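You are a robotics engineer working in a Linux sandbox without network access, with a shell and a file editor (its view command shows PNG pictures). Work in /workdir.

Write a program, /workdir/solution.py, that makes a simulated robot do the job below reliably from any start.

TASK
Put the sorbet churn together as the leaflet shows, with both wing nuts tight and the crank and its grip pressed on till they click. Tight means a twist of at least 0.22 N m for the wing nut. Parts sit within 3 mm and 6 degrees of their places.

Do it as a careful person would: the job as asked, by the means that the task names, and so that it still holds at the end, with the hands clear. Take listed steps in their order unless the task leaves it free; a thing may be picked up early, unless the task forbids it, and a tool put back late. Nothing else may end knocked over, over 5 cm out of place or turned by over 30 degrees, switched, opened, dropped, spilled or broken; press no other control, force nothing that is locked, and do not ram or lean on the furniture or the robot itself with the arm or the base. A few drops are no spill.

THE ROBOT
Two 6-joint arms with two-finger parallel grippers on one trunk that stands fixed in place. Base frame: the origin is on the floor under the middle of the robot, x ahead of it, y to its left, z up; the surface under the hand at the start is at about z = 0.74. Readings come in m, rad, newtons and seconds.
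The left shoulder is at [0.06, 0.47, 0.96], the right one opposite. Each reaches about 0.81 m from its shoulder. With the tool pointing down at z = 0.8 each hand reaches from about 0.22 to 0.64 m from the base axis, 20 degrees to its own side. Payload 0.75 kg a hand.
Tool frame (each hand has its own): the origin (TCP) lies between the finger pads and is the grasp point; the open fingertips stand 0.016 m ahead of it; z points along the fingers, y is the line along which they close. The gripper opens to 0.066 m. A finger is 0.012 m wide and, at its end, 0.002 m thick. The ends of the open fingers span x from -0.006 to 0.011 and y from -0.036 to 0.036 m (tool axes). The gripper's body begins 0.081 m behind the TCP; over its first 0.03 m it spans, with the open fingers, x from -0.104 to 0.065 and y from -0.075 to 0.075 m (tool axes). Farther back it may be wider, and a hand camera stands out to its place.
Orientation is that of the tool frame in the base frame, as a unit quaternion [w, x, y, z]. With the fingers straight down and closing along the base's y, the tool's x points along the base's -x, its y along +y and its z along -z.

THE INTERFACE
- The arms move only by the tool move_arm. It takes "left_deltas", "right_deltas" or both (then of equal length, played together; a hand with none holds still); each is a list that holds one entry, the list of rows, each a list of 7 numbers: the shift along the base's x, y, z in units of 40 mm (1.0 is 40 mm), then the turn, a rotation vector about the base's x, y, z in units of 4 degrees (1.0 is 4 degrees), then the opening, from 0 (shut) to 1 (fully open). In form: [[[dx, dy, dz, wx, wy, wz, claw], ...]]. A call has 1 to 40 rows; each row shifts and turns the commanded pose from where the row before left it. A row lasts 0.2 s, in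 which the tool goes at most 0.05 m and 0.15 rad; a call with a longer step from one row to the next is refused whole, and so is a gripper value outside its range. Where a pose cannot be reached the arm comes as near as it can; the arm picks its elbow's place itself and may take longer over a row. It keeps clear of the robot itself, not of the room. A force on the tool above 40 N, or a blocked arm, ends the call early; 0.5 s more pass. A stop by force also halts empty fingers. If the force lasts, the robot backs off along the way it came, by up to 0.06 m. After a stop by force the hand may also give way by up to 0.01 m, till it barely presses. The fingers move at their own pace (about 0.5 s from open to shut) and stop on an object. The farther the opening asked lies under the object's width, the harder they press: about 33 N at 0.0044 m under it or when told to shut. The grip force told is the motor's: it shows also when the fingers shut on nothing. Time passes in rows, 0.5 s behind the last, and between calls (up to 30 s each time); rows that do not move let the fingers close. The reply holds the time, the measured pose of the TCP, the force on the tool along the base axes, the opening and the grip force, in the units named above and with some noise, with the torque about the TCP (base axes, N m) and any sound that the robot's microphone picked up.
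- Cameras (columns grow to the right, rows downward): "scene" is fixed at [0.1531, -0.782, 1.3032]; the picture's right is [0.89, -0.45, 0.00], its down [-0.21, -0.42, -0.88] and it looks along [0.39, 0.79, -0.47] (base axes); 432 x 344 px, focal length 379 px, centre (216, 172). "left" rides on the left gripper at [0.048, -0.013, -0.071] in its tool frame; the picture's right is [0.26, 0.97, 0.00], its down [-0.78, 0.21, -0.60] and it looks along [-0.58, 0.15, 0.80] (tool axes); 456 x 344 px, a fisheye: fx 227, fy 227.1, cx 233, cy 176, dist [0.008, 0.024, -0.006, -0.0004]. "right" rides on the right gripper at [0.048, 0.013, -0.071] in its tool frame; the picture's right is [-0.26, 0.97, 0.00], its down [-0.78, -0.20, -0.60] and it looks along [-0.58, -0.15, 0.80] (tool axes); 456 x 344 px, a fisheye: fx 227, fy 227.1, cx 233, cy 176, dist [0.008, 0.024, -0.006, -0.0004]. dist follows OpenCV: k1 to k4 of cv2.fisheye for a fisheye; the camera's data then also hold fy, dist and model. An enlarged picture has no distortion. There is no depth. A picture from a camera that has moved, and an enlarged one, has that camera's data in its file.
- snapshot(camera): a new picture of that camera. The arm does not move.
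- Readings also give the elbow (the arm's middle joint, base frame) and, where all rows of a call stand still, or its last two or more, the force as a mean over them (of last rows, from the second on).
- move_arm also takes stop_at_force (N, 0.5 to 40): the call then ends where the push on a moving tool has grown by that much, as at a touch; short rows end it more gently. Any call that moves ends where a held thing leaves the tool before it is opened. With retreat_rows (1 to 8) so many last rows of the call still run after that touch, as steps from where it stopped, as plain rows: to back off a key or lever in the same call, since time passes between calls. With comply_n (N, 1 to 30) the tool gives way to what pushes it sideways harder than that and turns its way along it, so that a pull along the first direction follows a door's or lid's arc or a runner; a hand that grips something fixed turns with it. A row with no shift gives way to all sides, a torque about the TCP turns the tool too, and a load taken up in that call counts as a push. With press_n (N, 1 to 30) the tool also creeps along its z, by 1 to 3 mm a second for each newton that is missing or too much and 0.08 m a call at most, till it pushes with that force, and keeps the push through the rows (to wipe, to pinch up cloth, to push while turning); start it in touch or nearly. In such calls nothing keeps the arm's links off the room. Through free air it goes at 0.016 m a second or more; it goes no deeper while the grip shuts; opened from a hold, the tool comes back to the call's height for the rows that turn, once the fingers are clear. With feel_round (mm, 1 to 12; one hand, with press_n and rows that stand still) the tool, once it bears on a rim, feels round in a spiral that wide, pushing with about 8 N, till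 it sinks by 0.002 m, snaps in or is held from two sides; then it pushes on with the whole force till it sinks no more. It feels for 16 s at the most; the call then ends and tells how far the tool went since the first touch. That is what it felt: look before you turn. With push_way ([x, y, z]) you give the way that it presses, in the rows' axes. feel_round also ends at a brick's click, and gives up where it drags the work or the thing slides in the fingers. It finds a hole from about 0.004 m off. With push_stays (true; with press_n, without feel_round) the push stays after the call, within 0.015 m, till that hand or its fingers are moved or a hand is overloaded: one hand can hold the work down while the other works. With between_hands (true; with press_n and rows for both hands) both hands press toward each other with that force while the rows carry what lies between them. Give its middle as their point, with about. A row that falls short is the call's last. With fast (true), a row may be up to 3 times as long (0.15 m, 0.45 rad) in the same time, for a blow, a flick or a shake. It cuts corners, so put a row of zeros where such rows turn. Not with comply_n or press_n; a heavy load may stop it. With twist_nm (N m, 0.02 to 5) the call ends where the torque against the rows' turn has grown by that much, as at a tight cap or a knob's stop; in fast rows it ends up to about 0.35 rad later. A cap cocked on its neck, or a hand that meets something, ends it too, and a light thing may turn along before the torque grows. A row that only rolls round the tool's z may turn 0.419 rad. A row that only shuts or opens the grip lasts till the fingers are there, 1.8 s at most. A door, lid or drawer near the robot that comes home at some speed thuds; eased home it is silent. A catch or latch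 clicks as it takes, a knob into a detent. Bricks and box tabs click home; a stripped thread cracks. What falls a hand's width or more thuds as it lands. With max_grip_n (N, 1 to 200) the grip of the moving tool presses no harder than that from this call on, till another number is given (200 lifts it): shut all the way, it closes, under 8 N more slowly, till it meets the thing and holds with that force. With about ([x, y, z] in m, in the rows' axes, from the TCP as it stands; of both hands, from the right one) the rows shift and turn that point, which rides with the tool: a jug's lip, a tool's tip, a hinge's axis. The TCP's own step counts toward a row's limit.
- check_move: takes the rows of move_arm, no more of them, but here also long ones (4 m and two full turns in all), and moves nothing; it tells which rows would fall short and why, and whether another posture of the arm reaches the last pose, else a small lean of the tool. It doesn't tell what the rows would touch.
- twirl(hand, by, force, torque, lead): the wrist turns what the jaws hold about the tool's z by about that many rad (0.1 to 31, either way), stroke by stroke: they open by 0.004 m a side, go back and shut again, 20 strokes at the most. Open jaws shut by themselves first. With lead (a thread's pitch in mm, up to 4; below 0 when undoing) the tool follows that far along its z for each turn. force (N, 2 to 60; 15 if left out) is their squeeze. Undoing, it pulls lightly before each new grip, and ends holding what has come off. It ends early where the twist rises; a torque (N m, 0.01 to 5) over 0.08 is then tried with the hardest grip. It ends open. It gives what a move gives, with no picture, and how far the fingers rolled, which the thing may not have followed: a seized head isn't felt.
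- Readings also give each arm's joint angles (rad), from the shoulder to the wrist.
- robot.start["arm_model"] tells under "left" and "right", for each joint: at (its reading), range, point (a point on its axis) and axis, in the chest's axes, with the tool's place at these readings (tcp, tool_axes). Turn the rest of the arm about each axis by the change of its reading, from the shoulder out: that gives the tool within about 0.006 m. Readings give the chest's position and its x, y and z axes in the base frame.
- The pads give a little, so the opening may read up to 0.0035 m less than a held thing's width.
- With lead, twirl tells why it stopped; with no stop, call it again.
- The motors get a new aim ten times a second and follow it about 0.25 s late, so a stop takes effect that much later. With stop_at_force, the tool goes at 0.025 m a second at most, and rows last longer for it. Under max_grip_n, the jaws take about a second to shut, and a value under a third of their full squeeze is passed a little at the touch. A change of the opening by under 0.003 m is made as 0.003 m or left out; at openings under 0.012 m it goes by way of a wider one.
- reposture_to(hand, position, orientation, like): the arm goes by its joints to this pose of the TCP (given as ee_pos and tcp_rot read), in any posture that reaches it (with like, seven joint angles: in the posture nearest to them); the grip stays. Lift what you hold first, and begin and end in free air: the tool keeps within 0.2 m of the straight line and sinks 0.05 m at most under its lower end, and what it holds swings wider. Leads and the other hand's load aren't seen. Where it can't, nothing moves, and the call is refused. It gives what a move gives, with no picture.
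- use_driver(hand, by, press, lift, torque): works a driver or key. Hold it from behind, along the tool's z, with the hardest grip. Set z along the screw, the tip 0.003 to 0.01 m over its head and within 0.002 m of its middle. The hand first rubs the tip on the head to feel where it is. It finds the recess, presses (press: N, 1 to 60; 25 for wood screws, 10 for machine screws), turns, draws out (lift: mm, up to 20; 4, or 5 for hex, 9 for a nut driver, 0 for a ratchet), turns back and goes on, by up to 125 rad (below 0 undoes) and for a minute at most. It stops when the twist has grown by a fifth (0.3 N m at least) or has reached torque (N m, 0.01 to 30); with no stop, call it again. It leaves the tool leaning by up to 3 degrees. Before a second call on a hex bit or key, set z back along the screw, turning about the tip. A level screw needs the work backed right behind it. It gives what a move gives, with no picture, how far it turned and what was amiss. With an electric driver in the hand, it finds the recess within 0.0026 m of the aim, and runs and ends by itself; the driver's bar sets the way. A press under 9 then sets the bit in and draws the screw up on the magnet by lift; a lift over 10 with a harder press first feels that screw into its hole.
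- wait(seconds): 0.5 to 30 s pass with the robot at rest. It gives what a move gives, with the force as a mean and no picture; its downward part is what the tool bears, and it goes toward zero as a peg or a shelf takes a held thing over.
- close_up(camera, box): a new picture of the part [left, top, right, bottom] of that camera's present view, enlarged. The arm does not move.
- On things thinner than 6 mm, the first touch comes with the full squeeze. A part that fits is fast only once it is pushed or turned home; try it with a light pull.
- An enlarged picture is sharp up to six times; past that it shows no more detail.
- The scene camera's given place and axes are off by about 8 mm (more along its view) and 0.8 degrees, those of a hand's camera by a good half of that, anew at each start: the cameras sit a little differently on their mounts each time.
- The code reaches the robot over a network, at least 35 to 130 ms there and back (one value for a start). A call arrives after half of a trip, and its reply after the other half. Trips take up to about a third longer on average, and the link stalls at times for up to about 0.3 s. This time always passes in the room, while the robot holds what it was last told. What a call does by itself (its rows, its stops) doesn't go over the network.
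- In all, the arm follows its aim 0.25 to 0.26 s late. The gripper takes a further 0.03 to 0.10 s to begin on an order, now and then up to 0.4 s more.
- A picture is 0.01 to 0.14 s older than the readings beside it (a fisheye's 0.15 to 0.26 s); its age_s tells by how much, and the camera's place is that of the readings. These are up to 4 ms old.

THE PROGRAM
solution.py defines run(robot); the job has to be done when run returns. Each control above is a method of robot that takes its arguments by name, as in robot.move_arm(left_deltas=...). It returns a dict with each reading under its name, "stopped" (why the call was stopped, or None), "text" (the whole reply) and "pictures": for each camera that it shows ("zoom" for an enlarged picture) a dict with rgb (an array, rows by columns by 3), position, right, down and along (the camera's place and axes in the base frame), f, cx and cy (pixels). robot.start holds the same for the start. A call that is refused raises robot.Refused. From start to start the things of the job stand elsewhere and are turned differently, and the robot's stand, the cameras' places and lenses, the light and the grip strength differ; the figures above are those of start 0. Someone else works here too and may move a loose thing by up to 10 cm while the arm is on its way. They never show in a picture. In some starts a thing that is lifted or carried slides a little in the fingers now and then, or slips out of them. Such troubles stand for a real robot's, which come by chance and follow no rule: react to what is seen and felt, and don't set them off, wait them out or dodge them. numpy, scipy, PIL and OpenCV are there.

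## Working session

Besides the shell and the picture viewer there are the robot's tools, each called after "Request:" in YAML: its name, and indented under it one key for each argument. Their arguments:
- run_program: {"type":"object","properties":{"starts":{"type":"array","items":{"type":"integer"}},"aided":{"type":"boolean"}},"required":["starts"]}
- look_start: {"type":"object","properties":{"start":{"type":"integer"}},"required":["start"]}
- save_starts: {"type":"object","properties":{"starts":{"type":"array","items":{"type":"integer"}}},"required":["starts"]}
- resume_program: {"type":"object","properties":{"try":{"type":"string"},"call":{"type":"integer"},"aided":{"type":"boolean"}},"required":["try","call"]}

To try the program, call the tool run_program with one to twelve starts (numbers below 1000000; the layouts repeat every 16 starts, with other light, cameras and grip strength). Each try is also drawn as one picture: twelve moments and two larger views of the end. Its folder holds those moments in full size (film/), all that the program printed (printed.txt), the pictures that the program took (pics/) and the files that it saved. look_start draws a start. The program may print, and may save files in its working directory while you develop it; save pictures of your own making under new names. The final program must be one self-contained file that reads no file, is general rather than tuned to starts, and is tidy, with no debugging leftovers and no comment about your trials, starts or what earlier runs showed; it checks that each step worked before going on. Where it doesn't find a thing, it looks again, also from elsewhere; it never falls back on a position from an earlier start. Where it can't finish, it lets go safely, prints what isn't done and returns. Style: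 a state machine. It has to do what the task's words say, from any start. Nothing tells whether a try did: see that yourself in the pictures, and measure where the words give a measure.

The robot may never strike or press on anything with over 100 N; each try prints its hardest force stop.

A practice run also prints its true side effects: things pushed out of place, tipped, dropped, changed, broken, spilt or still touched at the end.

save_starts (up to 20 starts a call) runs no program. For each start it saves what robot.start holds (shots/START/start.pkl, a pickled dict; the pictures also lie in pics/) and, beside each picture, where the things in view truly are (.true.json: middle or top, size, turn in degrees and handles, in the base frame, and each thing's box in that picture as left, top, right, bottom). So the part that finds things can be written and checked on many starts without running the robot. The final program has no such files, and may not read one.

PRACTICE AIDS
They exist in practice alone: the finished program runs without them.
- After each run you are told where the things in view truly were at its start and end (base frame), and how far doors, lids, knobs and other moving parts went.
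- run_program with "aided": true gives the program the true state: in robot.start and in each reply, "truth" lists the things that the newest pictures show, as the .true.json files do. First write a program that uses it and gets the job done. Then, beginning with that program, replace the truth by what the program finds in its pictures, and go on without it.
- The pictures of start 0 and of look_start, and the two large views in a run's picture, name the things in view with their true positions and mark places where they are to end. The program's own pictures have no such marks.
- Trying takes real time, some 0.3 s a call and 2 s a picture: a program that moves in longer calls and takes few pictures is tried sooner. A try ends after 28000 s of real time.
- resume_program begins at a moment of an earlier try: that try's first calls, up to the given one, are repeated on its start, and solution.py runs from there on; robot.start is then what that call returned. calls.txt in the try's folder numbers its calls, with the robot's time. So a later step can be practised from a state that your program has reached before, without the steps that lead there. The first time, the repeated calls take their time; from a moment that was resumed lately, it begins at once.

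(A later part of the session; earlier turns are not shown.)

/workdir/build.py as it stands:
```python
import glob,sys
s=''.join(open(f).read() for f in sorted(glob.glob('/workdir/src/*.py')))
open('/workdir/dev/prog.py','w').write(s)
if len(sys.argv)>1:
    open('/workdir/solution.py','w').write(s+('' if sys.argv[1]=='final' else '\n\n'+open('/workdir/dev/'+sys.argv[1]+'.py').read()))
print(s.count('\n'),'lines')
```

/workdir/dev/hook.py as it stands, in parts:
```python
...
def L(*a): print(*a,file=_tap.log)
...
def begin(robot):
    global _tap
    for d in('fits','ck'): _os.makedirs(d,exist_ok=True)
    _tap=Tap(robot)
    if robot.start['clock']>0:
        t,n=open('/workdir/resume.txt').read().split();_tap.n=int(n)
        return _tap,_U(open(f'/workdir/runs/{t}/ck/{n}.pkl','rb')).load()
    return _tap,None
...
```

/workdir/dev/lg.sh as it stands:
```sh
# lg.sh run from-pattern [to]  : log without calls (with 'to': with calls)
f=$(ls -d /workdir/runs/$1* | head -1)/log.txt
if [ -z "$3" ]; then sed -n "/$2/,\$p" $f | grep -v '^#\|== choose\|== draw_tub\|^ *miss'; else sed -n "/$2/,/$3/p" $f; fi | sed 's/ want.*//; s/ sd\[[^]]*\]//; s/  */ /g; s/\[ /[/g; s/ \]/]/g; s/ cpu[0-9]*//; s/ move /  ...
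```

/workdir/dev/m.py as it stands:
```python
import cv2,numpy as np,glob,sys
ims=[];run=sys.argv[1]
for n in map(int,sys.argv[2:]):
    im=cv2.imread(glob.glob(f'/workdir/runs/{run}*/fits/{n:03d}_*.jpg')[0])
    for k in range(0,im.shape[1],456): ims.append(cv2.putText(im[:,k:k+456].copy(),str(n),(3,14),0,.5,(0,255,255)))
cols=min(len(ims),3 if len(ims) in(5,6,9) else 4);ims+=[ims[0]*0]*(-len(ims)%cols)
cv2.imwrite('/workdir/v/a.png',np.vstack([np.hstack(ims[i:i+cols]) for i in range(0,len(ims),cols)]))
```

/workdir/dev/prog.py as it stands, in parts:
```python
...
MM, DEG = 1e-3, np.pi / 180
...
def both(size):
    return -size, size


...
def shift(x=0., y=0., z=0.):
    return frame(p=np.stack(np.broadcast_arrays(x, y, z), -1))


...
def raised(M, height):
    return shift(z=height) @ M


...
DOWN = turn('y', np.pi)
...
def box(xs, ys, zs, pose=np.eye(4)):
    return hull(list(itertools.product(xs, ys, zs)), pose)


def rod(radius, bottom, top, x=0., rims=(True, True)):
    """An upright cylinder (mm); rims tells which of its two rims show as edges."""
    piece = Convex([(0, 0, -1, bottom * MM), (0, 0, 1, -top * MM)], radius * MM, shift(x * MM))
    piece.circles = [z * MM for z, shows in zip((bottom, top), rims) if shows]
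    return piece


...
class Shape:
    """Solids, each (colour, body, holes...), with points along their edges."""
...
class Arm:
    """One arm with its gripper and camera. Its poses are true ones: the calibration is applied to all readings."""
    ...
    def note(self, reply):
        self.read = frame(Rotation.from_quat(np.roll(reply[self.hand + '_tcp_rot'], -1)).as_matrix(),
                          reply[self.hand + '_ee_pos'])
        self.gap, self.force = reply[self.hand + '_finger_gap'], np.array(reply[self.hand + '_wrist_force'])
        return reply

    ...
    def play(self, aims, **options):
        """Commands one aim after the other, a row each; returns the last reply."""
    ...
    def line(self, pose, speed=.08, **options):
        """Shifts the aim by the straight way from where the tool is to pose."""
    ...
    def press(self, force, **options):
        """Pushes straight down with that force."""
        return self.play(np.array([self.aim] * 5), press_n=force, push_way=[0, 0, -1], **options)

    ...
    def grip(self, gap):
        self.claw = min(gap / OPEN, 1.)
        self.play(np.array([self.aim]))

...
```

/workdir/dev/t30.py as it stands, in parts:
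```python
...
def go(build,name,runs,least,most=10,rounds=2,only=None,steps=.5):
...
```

View /workdir/runs/037_start2/film.png

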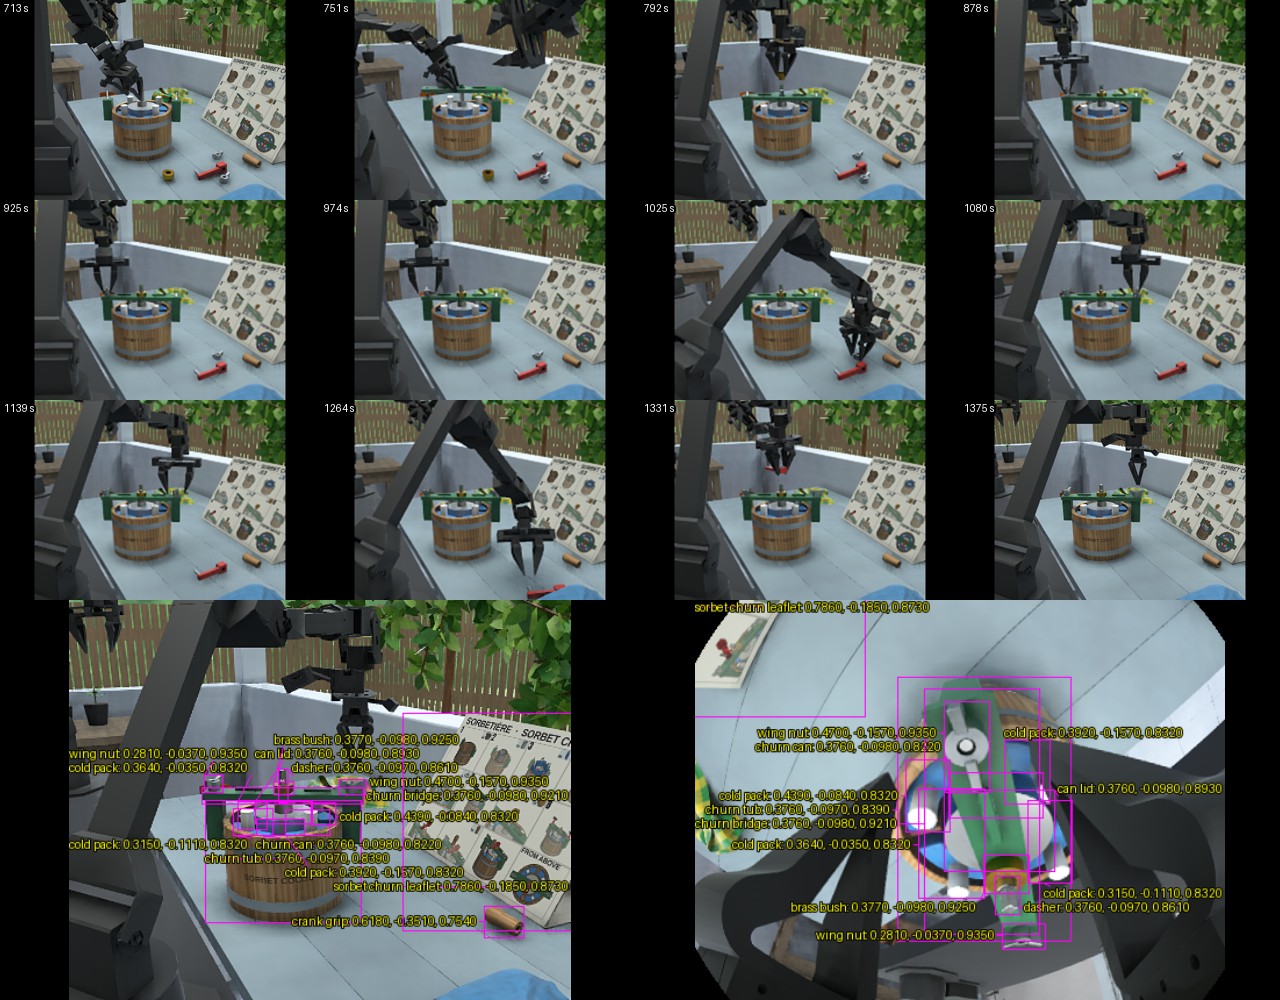

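```bash
cd /workdir; W=330 sh dev/lg.sh 037_start2 'fit129' 'fit142' | grep -v whole; W=330 sh dev/lg.sh 037_start2 'fit166' 'xxxx' | grep -v 'whole\|fit' | tail -22;  W=250 sh dev/lg.sh 037_start2 'fit119' 'fit121'; python3 dev/m.py 037 129 132 140 142 160
```

```text
 fit129 #973 crank q0.48 n354 d[1.2 0.7 0.2 0.9 -0.6 1.3] at[586.2 -431 786.3] y27.6
== insert #973
#974 t1304 r n22 d[-213.2 333.1 176.1] p[382.6 -98.2 1011.3] F[2.2 0.6 4.3] T0.01 q-1.00 gap25.5 
 fit132 #977 crank q0.45 n561 d[0.8 -1.1 -1.4 -5.2 -1 -0.5] at[385 -96.8 983.3] y103.5
 fit133 #977 dasher q0.51 n39 d[0 0 -0.1 0.1 0.1 -0.1] at[378.9 -98.5 762] y14.1
#978 t1308 r n2 d[-6.4 -3.7 1.6] p[376.9 -100.4 998.9] F[13.0 15.0 2.0] T-0.01 q-1.03 gap25.5  miss[-1.3 0.4 -0.6 0.3 -0.1 0.1]
#979 t1309 r n1 d[-3 1.8 -0.7] p[375.2 -100.3 998.5] F[14.3 15.5 2.9] T0.0 q-1.04 gap25.5  miss[0.4 0.3 -0.2 -0.3 0 -0.2]
 fit136 #982 crank q0.46 n540 d[0.2 0.2 1.4 -0.3 -0.4 0.5] at[376.9 -96.8 971.7] y104.8
 fit137 #982 dasher q0.48 n17 d[0 0 0 0 -0.2 -0.1] at[378.8 -98.5 762] y14.0
#983 t1312 r n1 d[2.1 -1.4 -10.2] p[374.9 -100.5 990.3] F[11.5 12.6 3.0] T0.03 q-1.03 gap25.5  miss[0 0 1.5 0 0.4 -0.1]
#984 t1313 r n1 d[0.9 1 -1.5] p[373 -100.9 991.9] F[-7.6 -7.2 -6.1] T-0.06 q-1.02 gap25.5  miss[1.9 0.5 -0.1 0.1 -0.3 0.2]
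#985 t1313 r n1 d[2.6 0.6 -2.4] p[374.5 -100.4 994.6] F[-10.1 -10.7 -4.3] T-0.02 q-1.03 gap25.5  miss[0.4 -0.1 -2.8 -0.1 0 0.2]
#986 t1314 r n1 d[-0.4 -1 -5.1] p[375.6 -99.8 994] F[1.8 3.0 6.2] T0.01 q-1.03 gap25.5  miss[-0.7 -0.7 -2.2 -0.3 0.3 -0.4]
#987 t1315 r n1 d[-1.2 -0.8 -2.2] p[374.9 -100.6 991.5] F[1.0 2.8 5.0] T0.03 q-1.03 gap25.5  miss[0 0.1 0.3 -0.1 0.2 -0.1]
 fit140 #990 crank q0.46 n562 d[0.2 -0.1 -0.7 0.1 0.5 -0.2] at[376.7 -97.1 964] y103.9
 fit141 #990 dasher q0.00 n0 d[0 0 0 0 0 0] at[378.8 -98.5 762] y14.0
#991 t1319 r n1 d[-1.2 2.7 6.1] p[374.6 -100.7 991.4] F[-10.4 -11.7 -5.0] T-0.03 q-1.03 gap25.5  miss[-0.1 0.4 1.1 0 -0.5 0.1]
#992 t1320 r n1 d[-1.1 -0.8 0.3] p[374.8 -99.9 991.2] F[7.1 7.5 3.6] T0.06 q-1.02 gap25.5  miss[-0.3 -0.5 -1.7 0.1 0.1 0.1]
#993 t1320 r n1 d[1.6 -1.9 -12.3] p[374.1 -100 979.3] F[6.6 8.2 3.1] T0.03 q-1.03 gap25.5  miss[0.5 -0.3 2.2 0.1 0.1 -0.1]
== click #993
#994 t1322 r {'press_n': 8 'push_way': [0 0 -1]} n5 d[0 0 0] p[374.4 -99.1 970.4] F[8.6 9.8 11.3] T0.0 q-1.03 gap25.5 
#995 t1324 r {'press_n': 14 'push_way': [0 0 -1]} n5 d[0 0 0] p[375.6 -98.1 969.9] F[5.7 7.2 17.3] T0.02 q-1.03 gap25.5 
#996 t1325 r {'press_n': 20 'push_way': [0 0 -1]} n5 d[0 0 0] p[375.4 -97.9 968.9] F[4.1 5.8 23.8] T0.01 q-1.04 gap25.5 ['heard: snap']
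#997 t1327 r {'press_n': 26 'push_way': [0 0 -1]} n5 d[0 0 0] p[375.7 -97.6 965.6] F[3.5 3.7 28.0] T0.05 q-1.04 gap25.5 
#998 t1328 r {'press_n': 30 'push_way': [0 0 -1]} n5 d[0 0 0] p[376.2 -96.8 955.6] F[1.6 1.3 33.1] T0.0 q-1.04 gap25.5 
#999 t1330 r n1 d[0.2 4 -21.3] p[375.4 -97.3 956.1] F[-6.8 -7.6 -3.2] T0.0 q-1.04 gap25.5 ['stops so far: 1 the hardest at 64 N' 'stopped in row 1 (right hand): the force on the tool passed its limit at 64 N (the readings are from after the stop); the commanded pose is now the measured one']
 TROUBLE click the right arm stopped: stopped in row 1 (right hand): the force on the tool passed its limit at 64 N (the readings are from after the stop); the commanded pose is now the measured one
== recover #999
#1000 t1331 r n6 d[-0.3 -0.4 66.9] p[377 -96.3 1010.2] F[1.0 0.4 -7.8] T0.02 q-1.03 gap25.5 ['heard: pop' 'stops so far: 1 the hardest at 64 N'] miss[-1.9 -1 4.9 0.6 -0.2 -0.1]
#1001 t1332 wait r {'seconds': 0.5} n1 d[0 0 0] p[377 -96.3 1010.5] F[1.1 0.5 -7.7] T-0.01 q-1.03 gap25.5 ['stops so far: 1 the hardest at 64 N']
 fit142 #1002 crank q0.23 n379 d[-0.7 -0.9 2.7 9.3 4.3 0.6] at[379.2 -92.5 985.6] y104.5
#1030 t1364 r n5 d[0.1 0.1 54.8] p[376.5 -97 980.9] F[-3.4 -2.5 -6.4] T-0.06 q-1.01 gap22.7 ['stops so far: 2 the hardest at 64 N'] miss[0.5 1.1 21.7 1.7 -1.6 -0]
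#1031 t1365 wait r {'seconds': 0.5} n1 d[0 0 0] p[376.5 -97 981.2] F[-1.4 -1.5 -6.6] T-0.01 q-1.01 gap22.7 ['stops so far: 2 the hardest at 64 N']
== put_back #1032
#1033 t1371 l n20 d[-148.3 511.9 28.3] p[200.8 677.3 1144.9] F[1.4 1.9 -4.8] T-0.04 q0.02 gap65.5 ['stops so far: 2 the hardest at 64 N']
 TROUBLE put_back there is no place to set the crank down
== recover #1033
#1034 t1375 r n11 d[97.3 -61.6 -8.7] p[473.8 -157.1 983.1] F[-17.0 -12.3 -5.8] T-0.04 q-2.01 gap51.7 ['heard: thud' 'stops so far: 2 the hardest at 64 N']
Traceback (most recent call last):
 File "solution.py" line 2125 in run
 try: cfg['after'](job,robot)
 ~~~~~~~~~~~~^^^^^^^^^^^
 File "<string>" line 8 in after
 File "solution.py" line 1192 in travel
 arm.follow(path .15 if arm.load else .19)
 ~~~~~~~~~~^^^^^^^^^^^^^^^^^^^^^^^^^^^^^^^^
 File "solution.py" line 810 in follow
 return self.play(np.array(aims) **options)
 ~~~~~~~~~^^^^^^^^^^^^^^^^^^^^^^^^^^^
 File "solution.py" line 789 in play
 raise Trouble(f'the {self.load.part.name} has slipped out of the fingers')
<run_path>.Trouble: the crank has slipped out of the fingers


 fit119 #912 crank q0.41 n322 d[-0.7 2.3 0 0.4 -0.4 1.5] at[511.7 -349 751.7] y-179.1
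#913 t1214 r n2 d[2.6 -0.4 -27.2] p[438.5 -325.9 801.3] F[-2.1 0.4 4.1] T-0.04 q-1.30 gap23.8  miss[-0.1 1.9 -0.3 -0.1 -0.2 0.5]
#914 t1215 r n2 d[-1.6 2.9 -17.7] p[438.8 -324.9 784.7] F[2.6 0.5 4.8] T-0.02 q-1.30 gap23.8  miss[-0.2 0.8 -0.6 0.1 0.2 -0.2]
#915 t1216 r n1 d[0.8 1.3 -11] p[438.4 -324.1 773.7] F[0.5 -0.2 4.7] T0.08 q-1.30 gap23.8  miss[0.3 -0.1 -0.5 -0.1 0 -0.1]
#916 t1217 r n1 d[0.5 -0.3 -7.4] p[438.2 -324.1 766.5] F[0.8 1.5 4.5] T0.1 q-1.31 gap23.8  miss[0.6 -0.1 -0.3 -0.1 -0.1 -0.2]
#917 t1218 r n1 d[0 0 0] p[438.2 -322 767] F[-0.6 0.8 6.7] T-0.03 q-1.30 gap0.0 
 TROUBLE pick the fingers did not get the crank
== recover #917
#918 t1219 r n1 d[0 0 0] p[437.8 -323.2 765] F[-1.9 -0.5 3.9] T-0.06 q-1.30 gap24.0 
#919 t1220 r n6 d[2.7 1.5 64.4] p[436.3 -323.4 817.7] F[0.8 -0.4 -8.4] T0.03 q-1.29 gap24.0  miss[1 0.6 2 0 -0.4 0.4]
== choose #919
== pick crank right cost7.2 lean1/0 [511.7 -349]->[478.7 -454.7] #919
#920 t1230 r n27 d[0.5 -3.4 1.9] p[438.8 -324.8 825.9] F[0.3 -0.4 -0.9] T-0.02 q1.84 gap24.0 
 fit120 #922 crank q0.49 n289 d[1.6 0 -2 -0.2 -0.2 1.6] at[513.4 -349.1 749.6] y-177.5
#923 t1232 r n2 d[-2.9 -2.2 -36.8] p[439.1 -325.8 795.3] F[2.7 2.1 4.2] T-0.03 q1.81 gap24.0  miss[0.2 -0.2 3.3 0.3 -0.6 0.1]
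#924 t1233 r n1 d[0.2 -0.4 -13.6] p[439.7 -326.2 781.1] F[2.4 2.5 4.1] T0.06 q1.80 gap24.0  miss[-0.2 0 0.6 -0.4 0.1 -0]
#925 t1234 r n1 d[0.7 2 -9.6] p[438.6 -327.2 770.3] F[-3.8 -1.9 3.5] T-0.07 q1.81 gap24.0  miss[1 1 0.4 0.1 -0.4 0.1]
#926 t1234 r n1 d[-0.3 0.5 -7.2] p[441.4 -326.3 764.9] F[3.2 1.1 4.7] T-0.1 q1.81 gap24.0  miss[-1.7 0 -1.1 -0.2 0.5 0]
#927 t1235 r n1 d[-0.8 0.5 -0.4] p[440.4 -326.3 762.5] F[-3.4 -1.9 3.2] T-0.04 q1.81 gap24.0  miss[-0.7 0 1.3 -0.1 0.4 -0.1]
#928 t1237 r n1 d[0 0 0] p[438.6 -326.5 762.3] F[-5.0 -1.9 3.9] T-0.01 q1.81 gap6.7 
#929 t1238 r n6 d[4.7 2.3 65.4] p[437.8 -325.3 814.8] F[-0.4 0.0 -9.6] T-0.04 q1.81 gap6.7  miss[0.3 -0.8 2.2 0.3 -0.5 -0.3]
 fit121 #931 crank q0.49 n100 d[1.1 -0.6 4.1 2.6 -2.3 -0.3] at[513.1 -348.7 804.5] y-177.6
```

View /workdir/v/a.png

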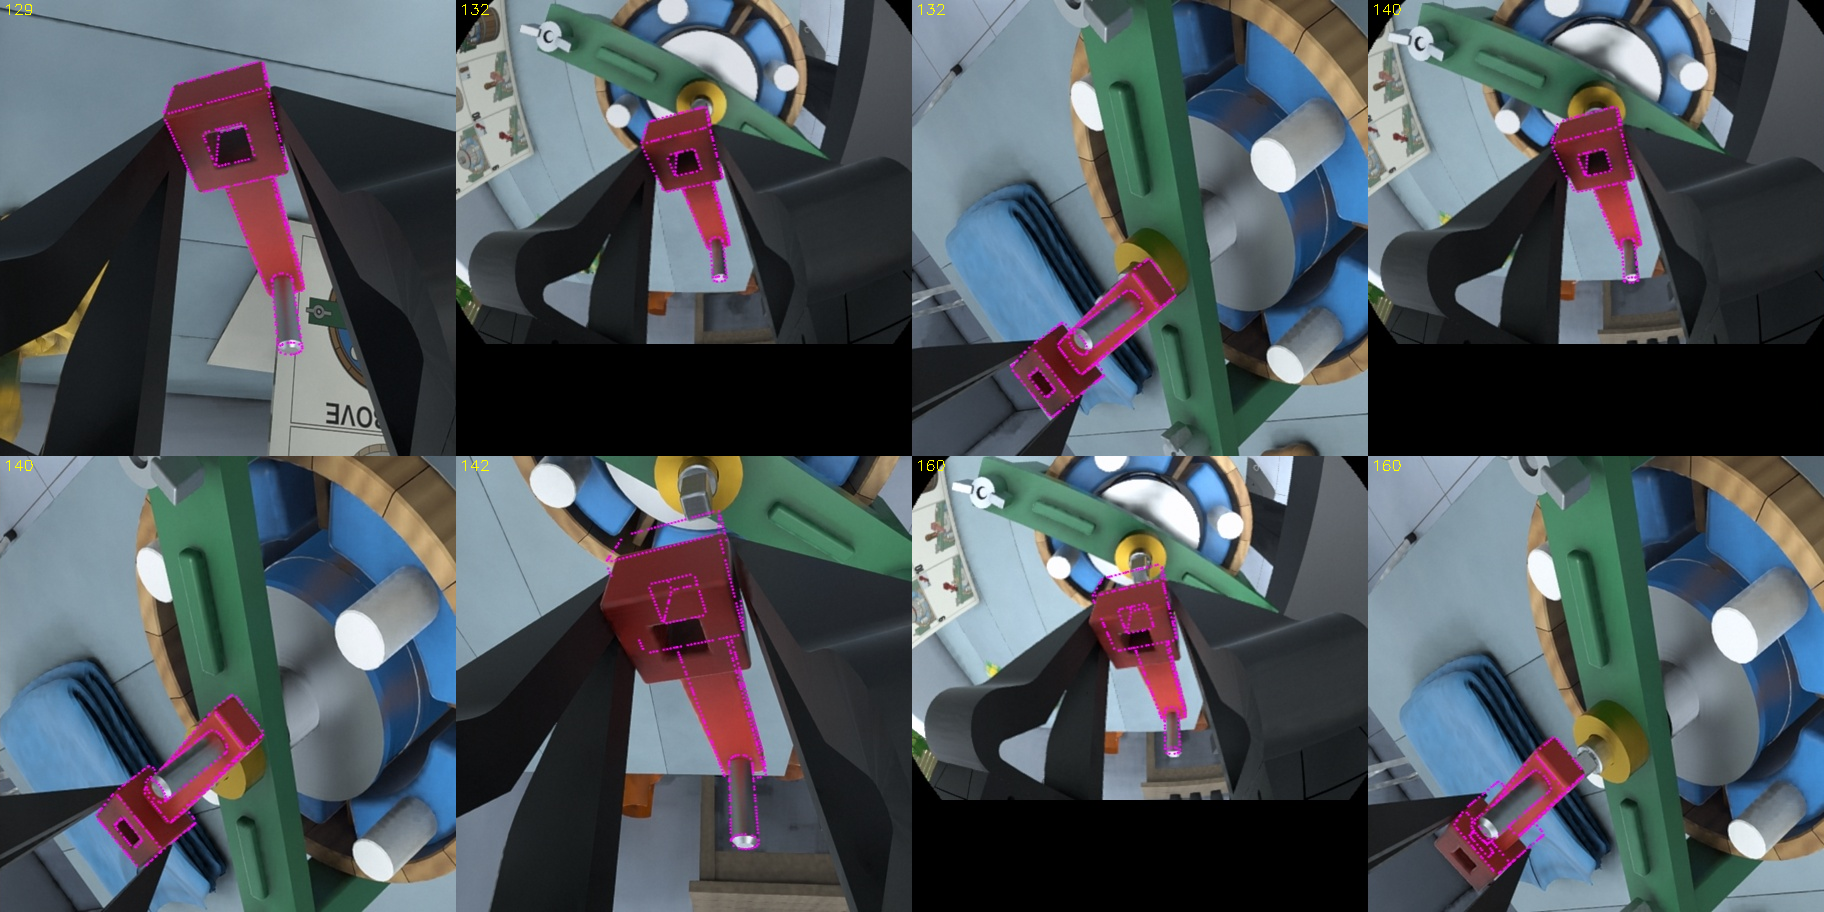

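```bash
cd /workdir; cat dev/tune.py; cat dev/t37.py; cat > dev/e5.py <<'EOF'
exec(open('/workdir/dev/hook.py').read())
def run(robot):
    robot,_=begin(robot)
    a=Arm(robot,'right');a.grip(0)
    def w(): 
        r=a.note(robot.wait(seconds=.5));L('   wait',a.read[:3,3]/MM,a.force)
    a.line(shift(.3,-.42,1.0)@DOWN);a.line(shift(.33,-.42,.80)@DOWN);a.line(shift(.33,-.42,.772)@DOWN);w()
    for f in (10,20):
        r=a.press(f);print(r['text'][-300:]);w();w()
        a.play(np.array([a.aim]*2));w()
        for k in range(6): a.play(np.array([raised(a.aim,.005)]));
        a.line(shift(.33,-.42,.79)@DOWN);a.line(shift(.33,-.42,.772)@DOWN);w()
    a.press(20);a.play(np.array([raised(a.aim,.03)]));w()
    a.line(shift(.33,-.42,.772)@DOWN);a.press(20,feel_round=3);w();a.play(np.array([raised(a.aim,.03)]));w()
EOF
python3 build.py e5
```

```text
exec(open('/workdir/dev/off.py').read())
import glob
def tune(build,P,data,steps=.5,rounds=1,only=None):
    def score(P):
        s=build(**P);return np.mean([Fit(s,g,doubt(g,(2,2,2,.5,.5,1)),pp,o,coarse=.5*MM).quality for g,pp,o in data])
    for r in range(rounds):
        s=build(**P)
        data[:]=[(Fit(s,g,doubt(g,(3,3,3,1,1,2)),pp,o).pose,pp,o) for g,pp,o in data]
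        for k in only or P:
            st=steps.get(k,.5) if isinstance(steps,dict) else steps
            v=[score({**P,k:P[k]+d*st}) for d in(-2,-1,0,1,2)];c=np.polyfit([-2,-1,0,1,2],v,2)
            d=np.clip(-c[1]/2/c[0],-2,2) if c[0]<0 else (np.argmax(v)-2)
            print(k,P[k],'->',round(P[k]+d*st,2),(np.array(v)*1000).round().tolist(),flush=True);P[k]=round(P[k]+d*st,2)
    return P
def dumps(runs,name,least=.3):
    for run in runs:
        for f in sorted(glob.glob(f'/workdir/runs/{run}/fits/*_{name}.jpg')):
            n=int(os.path.basename(f)[:3])
            if os.path.exists(f'/workdir/runs/{run}/fits/{n:03d}.pkl'): yield run,n,dump(run,n)
__name__='x';exec(open('/workdir/dev/t30.py').read())
def bridge(L=128,W=18,H=12,rc=11,rs=4.5,xs=112,r0=34.5,r1=77.5,rw=3.4,rh=18):
    return Shape([('green', box(both(L), both(W), (0, H)), rod(rc, 0, H), *[rod(rs, 0, H, k * xs) for k in both(1)])]
                    + [('green', box((k * r0, k * r1), both(rw), (H, rh))) for k in both(1)])
go(bridge,'bridge',['013_start0','013_start2','026_start2','027_start2'],.4,rounds=1,only='L W H rc rs xs r0 r1 rw rh'.split(),steps=.4)
2106 lines
```

Request:
run_program:
  starts: [2]
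  aided: true

```text
start 2: the program ran to its end; ended at 66 s after 41 calls; force stops 2, the hardest at 52 N; side effects: none; picture: runs/038_start2/film.png
truly, at the start (base frame, m): churn tub middle [0.518, 0.066, 0.839], turned -89.0 degrees; churn can middle [0.293, -0.095, 0.804], turned -162.0 degrees; cold pack middle [0.462, -0.13, 0.814], turned 93.0 degrees; cold pack middle [0.297, 0.035, 0.814], turned -94.0 degrees; cold pack middle [0.299, -0.192, 0.814], turned -5.0 degrees; cold pack middle [0.325, 0.171, 0.814], turned 135.0 degrees; dasher middle [0.511, 0.398, 0.747], turned -78.0 degrees; can lid middle [0.563, -0.179, 0.755], turned -173.0 degrees; churn bridge middle [0.482, 0.287, 0.749], turned -177.0 degrees; brass bush middle [0.361, -0.305, 0.751], turned -2.0 degrees; wing nut middle [0.487, -0.384, 0.751], turned -166.0 degrees; wing nut middle [0.551, -0.277, 0.751], turned 4.0 degrees; crank middle [0.477, -0.333, 0.751], turned 179.0 degrees; crank grip middle [0.618, -0.351, 0.754], turned -83.0 degrees
truly, at the end (base frame, m): churn tub middle [0.518, 0.066, 0.839], turned -89.0 degrees; churn can middle [0.293, -0.095, 0.804], turned -162.0 degrees; cold pack middle [0.462, -0.13, 0.814], turned 93.0 degrees; cold pack middle [0.297, 0.035, 0.814], turned -94.0 degrees; cold pack middle [0.299, -0.192, 0.814], turned -5.0 degrees; cold pack middle [0.325, 0.171, 0.814], turned 135.0 degrees; dasher middle [0.511, 0.398, 0.747], turned -78.0 degrees; can lid middle [0.563, -0.179, 0.755], turned -173.0 degrees; churn bridge middle [0.482, 0.287, 0.749], turned -177.0 degrees; brass bush middle [0.361, -0.305, 0.751], turned -2.0 degrees; wing nut middle [0.487, -0.384, 0.751], turned -166.0 degrees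; wing nut middle [0.551, -0.277, 0.751], turned 4.0 degrees; crank middle [0.477, -0.333, 0.751], turned 179.0 degrees; crank grip middle [0.618, -0.351, 0.754], turned -83.0 degrees; folded blue t-shirt middle [0.431, -0.555, 0.771], turned -89.0 degrees; folded blue t-shirt middle [0.43, -0.563, 0.75], turned -91.0 degrees
.0
right_gripper_force: 24.6
right_joint angles: [0.188, 0.298, 0.0, 2.4, -0.01, 0.445, 0.204]
right_elbow: [0.2031, -0.4431, 1.229]
right joints allow a turn about the tool's z of: [2.793, -3.142]
chest position: [-0.0001, 0.0, 0.9597]
chest axes: [[1.0, 0.0, 0.0], [0.0, 1.0, 0.0], [0.0, 0.0, 1.0]]
chest position: [-0.0001, 0.0, 0.9597]
chest axes: [[1.0, 0.0, 0.0], [0.0, 1.0, 0.0], [0.0, 0.0, 1.0]]
stops so far: 1, the hardest at 48 N
stopped in row 5 (right hand): the force on the tool passed its limit at 48 N (the readings are from after the stop); the commanded pose is now the measured one
```

```bash
cd /workdir; sed 's/ want.*//' runs/038*/log.txt | grep -v '^ *miss' | cut -c1-260
```

```text
#1 t1 move r  n1 d[0. 0. 0.] p[ 307.9 -173.6 1103.9] F[-0.2, 0.6, 1.8] T0.03 q0.87 gap0.0 
#2 t6 move r  n19 d[  -9.2 -246.8 -103.9] p[ 296.8 -420.  1003.1] F[8.7, 3.3, 3.8] T0.03 q0.20 gap0.0 
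#3 t9 move r  n15 d[  31.1   -1.2 -206.5] p[ 328.9 -421.1  799. ] F[2.3, 0.6, 7.0] T0.03 q0.16 gap0.0 
#4 t10 move r  n2 d[  0.9   2.5 -26.7] p[ 328.8 -419.6  772.3] F[1.5, 0.4, 4.8] T-0.07 q0.20 gap0.0 
   wait [ 328.7 -419.6  771.9] [3.5 0.4 3.5]
#6 t13 move r {'press_n': 10, 'push_way': [0, 0, -1]} n5 d[0. 0. 0.] p[ 328.8 -419.1  758.2] F[1.8, -0.3, 5.1] T-0.06 q0.20 gap0.0 
   wait [ 328.6 -419.1  758.1] [ 1.6 -0.6  5. ]
   wait [ 328.4 -419.1  758. ] [ 1.6 -0.8  4.9]
#9 t16 move r  n2 d[0. 0. 0.] p[ 328.3 -419.1  757.9] F[1.9, -0.4, 5.4] T-0.08 q0.20 gap0.0 
   wait [ 328.  -419.7  757.8] [ 1.1 -0.5  4.5]
#11 t18 move r  n1 d[0. 0. 5.] p[ 326.7 -419.9  758.4] F[7.9, 1.0, -9.5] T-0.04 q0.20 gap0.0 
#12 t19 move r  n1 d[0. 0. 5.] p[ 326.1 -420.   763.6] F[6.6, 0.6, -8.9] T-0.03 q0.21 gap0.0 
#13 t20 move r  n1 d[0. 0. 5.] p[ 326.4 -419.9  768.2] F[8.2, 0.8, -8.9] T-0.02 q0.21 gap0.0 
#14 t21 move r  n1 d[0. 0. 5.] p[ 325.1 -420.4  772.2] F[5.6, 0.8, -9.3] T0.03 q0.21 gap0.0 
#15 t22 move r  n1 d[0. 0. 5.] p[ 325.  -420.4  777. ] F[5.4, 0.9, -9.1] T0.04 q0.21 gap0.0 
#16 t22 move r  n1 d[0. 0. 5.] p[ 324.3 -420.7  782. ] F[3.7, 0.6, -8.1] T0.0 q0.21 gap0.0 
#17 t23 move r  n1 d[13.3  1.2 14.7] p[ 333.8 -418.7  794.5] F[-1.4, -0.1, -9.6] T0.06 q0.18 gap0.0 
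#18 t24 move r  n2 d[ -9.6  -2.8 -27.7] p[ 332.1 -420.8  775.5] F[2.7, 1.2, 5.8] T-0.09 q0.18 gap0.0 
   wait [ 331.9 -420.8  775.2] [1.9 0.6 3.9]
#20 t27 move r {'press_n': 20, 'push_way': [0, 0, -1]} n5 d[0. 0. 0.] p[ 331.7 -422.3  756.3] F[-1.0, -0.5, 2.7] T0.12 q0.17 gap0.0 ['stops so far: 1, the hardest at 48 N', 'stopped in row 5 (right hand): the force on the tool passed its limit at 48 N (the rea
#21 t28 wait r {'seconds': 0.5} n1 d[0 0 0] p[ 331.8 -422.2  756.3] F[-2.4, -1.3, 3.2] T0.11 q0.17 gap0.0 ['stops so far: 1, the hardest at 48 N']
   wait [ 331.8 -422.2  756.3] [-2.4 -1.3  3.2]
#22 t29 wait r {'seconds': 0.5} n1 d[0 0 0] p[ 331.8 -422.2  756.3] F[-1.3, -1.6, 3.2] T0.09 q0.17 gap0.0 ['stops so far: 1, the hardest at 48 N']
   wait [ 331.8 -422.2  756.3] [-1.3 -1.6  3.2]
#23 t30 move r  n2 d[0. 0. 0.] p[ 331.8 -422.2  756.3] F[-0.9, -0.8, 2.5] T0.09 q0.17 gap0.0 ['stops so far: 1, the hardest at 48 N']
#24 t31 wait r {'seconds': 0.5} n1 d[0 0 0] p[ 331.8 -422.2  756.2] F[-1.1, -1.5, 4.0] T0.07 q0.17 gap0.0 ['stops so far: 1, the hardest at 48 N']
   wait [ 331.8 -422.2  756.2] [-1.1 -1.5  4. ]
#25 t32 move r  n1 d[0. 0. 5.] p[ 330.2 -421.7  756.5] F[2.9, 0.3, -10.4] T0.07 q0.18 gap0.0 ['stops so far: 1, the hardest at 48 N']
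#26 t33 move r  n1 d[0. 0. 5.] p[ 330.4 -421.8  761.9] F[2.5, 0.4, -10.0] T0.09 q0.18 gap0.0 ['stops so far: 1, the hardest at 48 N']
#27 t34 move r  n1 d[0. 0. 5.] p[ 330.3 -421.8  766.8] F[3.4, -1.0, -9.9] T0.07 q0.18 gap0.0 ['stops so far: 1, the hardest at 48 N']
#28 t35 move r  n1 d[0. 0. 5.] p[ 330.  -422.1  771.2] F[3.5, 0.4, -9.7] T0.11 q0.18 gap0.0 ['stops so far: 1, the hardest at 48 N']
#29 t35 move r  n1 d[0. 0. 5.] p[ 329.  -422.3  776.3] F[0.0, -0.1, -8.8] T0.11 q0.18 gap0.0 ['stops so far: 1, the hardest at 48 N']
#30 t36 move r  n1 d[0. 0. 5.] p[ 329.  -422.1  780.4] F[0.5, -1.0, -9.1] T0.13 q0.18 gap0.0 ['stops so far: 1, the hardest at 48 N']
#31 t37 move r  n1 d[ 6.5  5.1 14.8] p[ 334.6 -417.3  795.8] F[-0.6, -0.9, -7.8] T-0.02 q0.18 gap0.0 ['stops so far: 1, the hardest at 48 N']
#32 t38 move r  n2 d[ -8.7  -5.1 -27.7] p[ 332.5 -419.5  776.4] F[3.1, 0.1, 5.6] T-0.08 q0.19 gap0.0 ['stops so far: 1, the hardest at 48 N']
#33 t39 wait r {'seconds': 0.5} n1 d[0 0 0] p[ 331.5 -419.4  775.8] F[2.6, 0.8, 4.5] T-0.1 q0.19 gap0.0 ['stops so far: 1, the hardest at 48 N']
   wait [ 331.5 -419.4  775.8] [2.6 0.8 4.5]
#34 t41 move r {'press_n': 20, 'push_way': [0, 0, -1]} n5 d[0. 0. 0.] p[ 331.6 -419.8  756.1] F[-1.2, -0.1, 4.4] T0.1 q0.19 gap0.0 ['stops so far: 2, the hardest at 52 N', 'stopped in row 5 (right hand): the force on the tool passed its limit at 52 N (the read
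#35 t42 move r  n1 d[ 0.  0. 30.] p[ 329.2 -420.4  781. ] F[1.5, 0.9, -8.6] T0.1 q0.19 gap0.0 ['stops so far: 2, the hardest at 52 N']
#36 t43 wait r {'seconds': 0.5} n1 d[0 0 0] p[ 328.9 -420.5  781.5] F[1.7, 0.5, -8.9] T0.03 q0.19 gap0.0 ['stops so far: 2, the hardest at 52 N']
   wait [ 328.9 -420.5  781.5] [ 1.7  0.5 -8.9]
#37 t44 move r  n1 d[ 4.6  1.4 -8.3] p[ 334.  -419.4  778. ] F[-7.3, -1.6, 4.6] T0.11 q0.19 gap0.0 ['stops so far: 2, the hardest at 52 N']
#38 t63 move r {'press_n': 20, 'push_way': [0, 0, -1], 'feel_round': 3} n5 d[0. 0. 0.] p[ 335.6 -419.6  756.5] F[9.0, 8.9, 15.0] T-0.04 q0.15 gap0.0 ['the right tool went since the first touch: [-0.0001, -0.0002, 0.0003]', 'stops so far: 2, the hardest at 52 N
#39 t64 wait r {'seconds': 0.5} n1 d[0 0 0] p[ 335.6 -419.7  756.5] F[8.6, 9.2, 13.3] T-0.04 q0.15 gap0.0 ['stops so far: 2, the hardest at 52 N']
   wait [ 335.6 -419.7  756.5] [ 8.6  9.2 13.3]
#40 t65 move r  n1 d[ 0.  0. 30.] p[ 323.4 -430.3  776.2] F[4.4, 0.5, -7.9] T-0.13 q0.14 gap0.0 ['stops so far: 2, the hardest at 52 N']
#41 t66 wait r {'seconds': 0.5} n1 d[0 0 0] p[ 322.9 -430.4  776.5] F[4.5, 1.0, -9.3] T-0.11 q0.14 gap0.0 ['stops so far: 2, the hardest at 52 N']
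   wait [ 322.9 -430.4  776.5] [ 4.5  1.  -9.3]
```

```bash
cd /workdir; cat dev/t30.py | head -30; cat > dev/t40.py <<'EOF'
__name__='x';exec(open('/workdir/dev/t30.py').read())
def crank(h=13,H=18,s=5.5,L=81.5,w=7.3,t=9,r=4,top=36,x=72):
    return Shape([('red', box(both(h), both(h), (0, H)), box(both(s), both(s), (0, H))),
                    ('red', box((h, L), both(w), (0, t))), ('metal', rod(r, t, top, x))])
go(crank,'crank',['037_start2','013_start0','013_start2'],.42,rounds=2,only='h H s L w t r top x'.split(),steps=.3)
EOF
timeout 560 python3 dev/t40.py
```

```text
exec(open('/workdir/dev/tune.py').read())
def dasher(rf=4.5,zf=8,r=6.85,zs=180.5,sq=4.25,top=197.5,bi=29.5,bo=39.8,bt=6,b0=13.5,b1=104,ct=4,ch=5.7,c0=21.5,c1=60,c2=98.4):
    return Shape([('metal', rod(rf, 0, zf)), ('metal', rod(r, zf, zs)), ('metal', box(both(sq), both(sq), (zs, top)))]
                 + [('pale', box((k * bi, k * bo), both(bt), (b0, b1))) for k in both(1)]
                 + [('pale', box(both(bi), both(ct), (z - ch, z + ch))) for z in (c0,c1,c2)])
def lid(rp=41,zp=8,ro=47,zt=12,rh=15,top=30,ri=7.4):
    return Shape([('metal', rod(rp, 0, zp, rims=(True, False)), rod(ri, 0, top, rims=(True, False))),
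                  ('metal', rod(ro, zp, zt), rod(ri, 0, top, rims=(False, False))),
                  ('metal', rod(rh, zt, top), bore(ri, 0, top))])
import inspect
def go(build,name,runs,least,most=10,rounds=2,only=None,steps=.5):
    P={k:v.default for k,v in inspect.signature(build).parameters.items()};data=[];s=build()
    for run,n,(nm,g,cov,pose,pics,oth) in dumps(runs,name):
        for p in pics: p.slack=doubt(p.pose,(1,1,1,.2,.2,.2))
        f=Fit(s,pose,doubt(pose,(1,1,1,1,1,1)),pics,oth,coarse=.5*MM)
        if f.quality>least and f.count>200 and all(norm((pose-d[0])[:3,3])>1e-3 or norm(pics[0].eye-d[1][0].eye)>.02 for d in data): data.append((pose,pics,oth))
    data=data[-most:];print(len(data),'views')
    P=tune(build,P,data,steps,rounds,only);print(P)
    sheet([draw(d[1][-1],[(build(**P),d[0])],1,d[2]) for d in data[:8]],4)
if __name__=='__main__':
    runs=['013_start0','013_start2','019_start2','020_start2','021_start2','023_start2']
    if sys.argv[1]=='dasher': go(dasher,'dasher',runs,.33,only='r sq top zs bi bo bt b0 b1 ct ch c0 c1 c2'.split())
    else: go(lid,'lid',runs,.45,only='rp zp ro rh top ri'.split())
10 views
h 13 -> 12.74 [495.0, 500.0, 496.0, 488.0, 468.0]
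H 18 -> 17.4 [506.0, 502.0, 501.0, 494.0, 491.0]
s 5.5 -> 4.9 [515.0, 514.0, 506.0, 493.0, 478.0]
L 81.5 -> 81.41 [511.0, 514.0, 515.0, 512.0, 510.0]
w 7.3 -> 7.9 [465.0, 489.0, 514.0, 530.0, 529.0]
t 9 -> 8.4 [531.0, 534.0, 529.0, 519.0, 517.0]
r 4 -> 3.81 [523.0, 531.0, 531.0, 518.0, 501.0]
top 36 -> 35.43 [532.0, 532.0, 531.0, 531.0, 530.0]
x 72 -> 72.3 [534.0, 531.0, 532.0, 535.0, 533.0]
h 12.74 -> 12.8 [512.0, 533.0, 543.0, 540.0, 523.0]
H 17.4 -> 16.8 [546.0, 545.0, 541.0, 538.0, 534.0]
s 4.9 -> 4.99 [528.0, 539.0, 546.0, 543.0, 536.0]
L 81.41 -> 81.54 [544.0, 546.0, 547.0, 547.0, 546.0]
w 7.9 -> 7.76 [523.0, 543.0, 549.0, 521.0, 489.0]
t 8.4 -> 8.52 [529.0, 538.0, 547.0, 543.0, 538.0]
r 3.81 -> 3.84 [530.0, 539.0, 546.0, 543.0, 531.0]
top 35.43 -> 34.83 [550.0, 548.0, 547.0, 545.0, 543.0]
x 72.3 -> 72.4 [548.0, 549.0, 550.0, 550.0, 549.0]
{'h': np.float64(12.8), 'H': np.float64(16.8), 's': np.float64(4.99), 'L': np.float64(81.54), 'w': np.float64(7.76), 't': np.float64(8.52), 'r': np.float64(3.84), 'top': np.float64(34.83), 'x': np.float64(72.4)}
```

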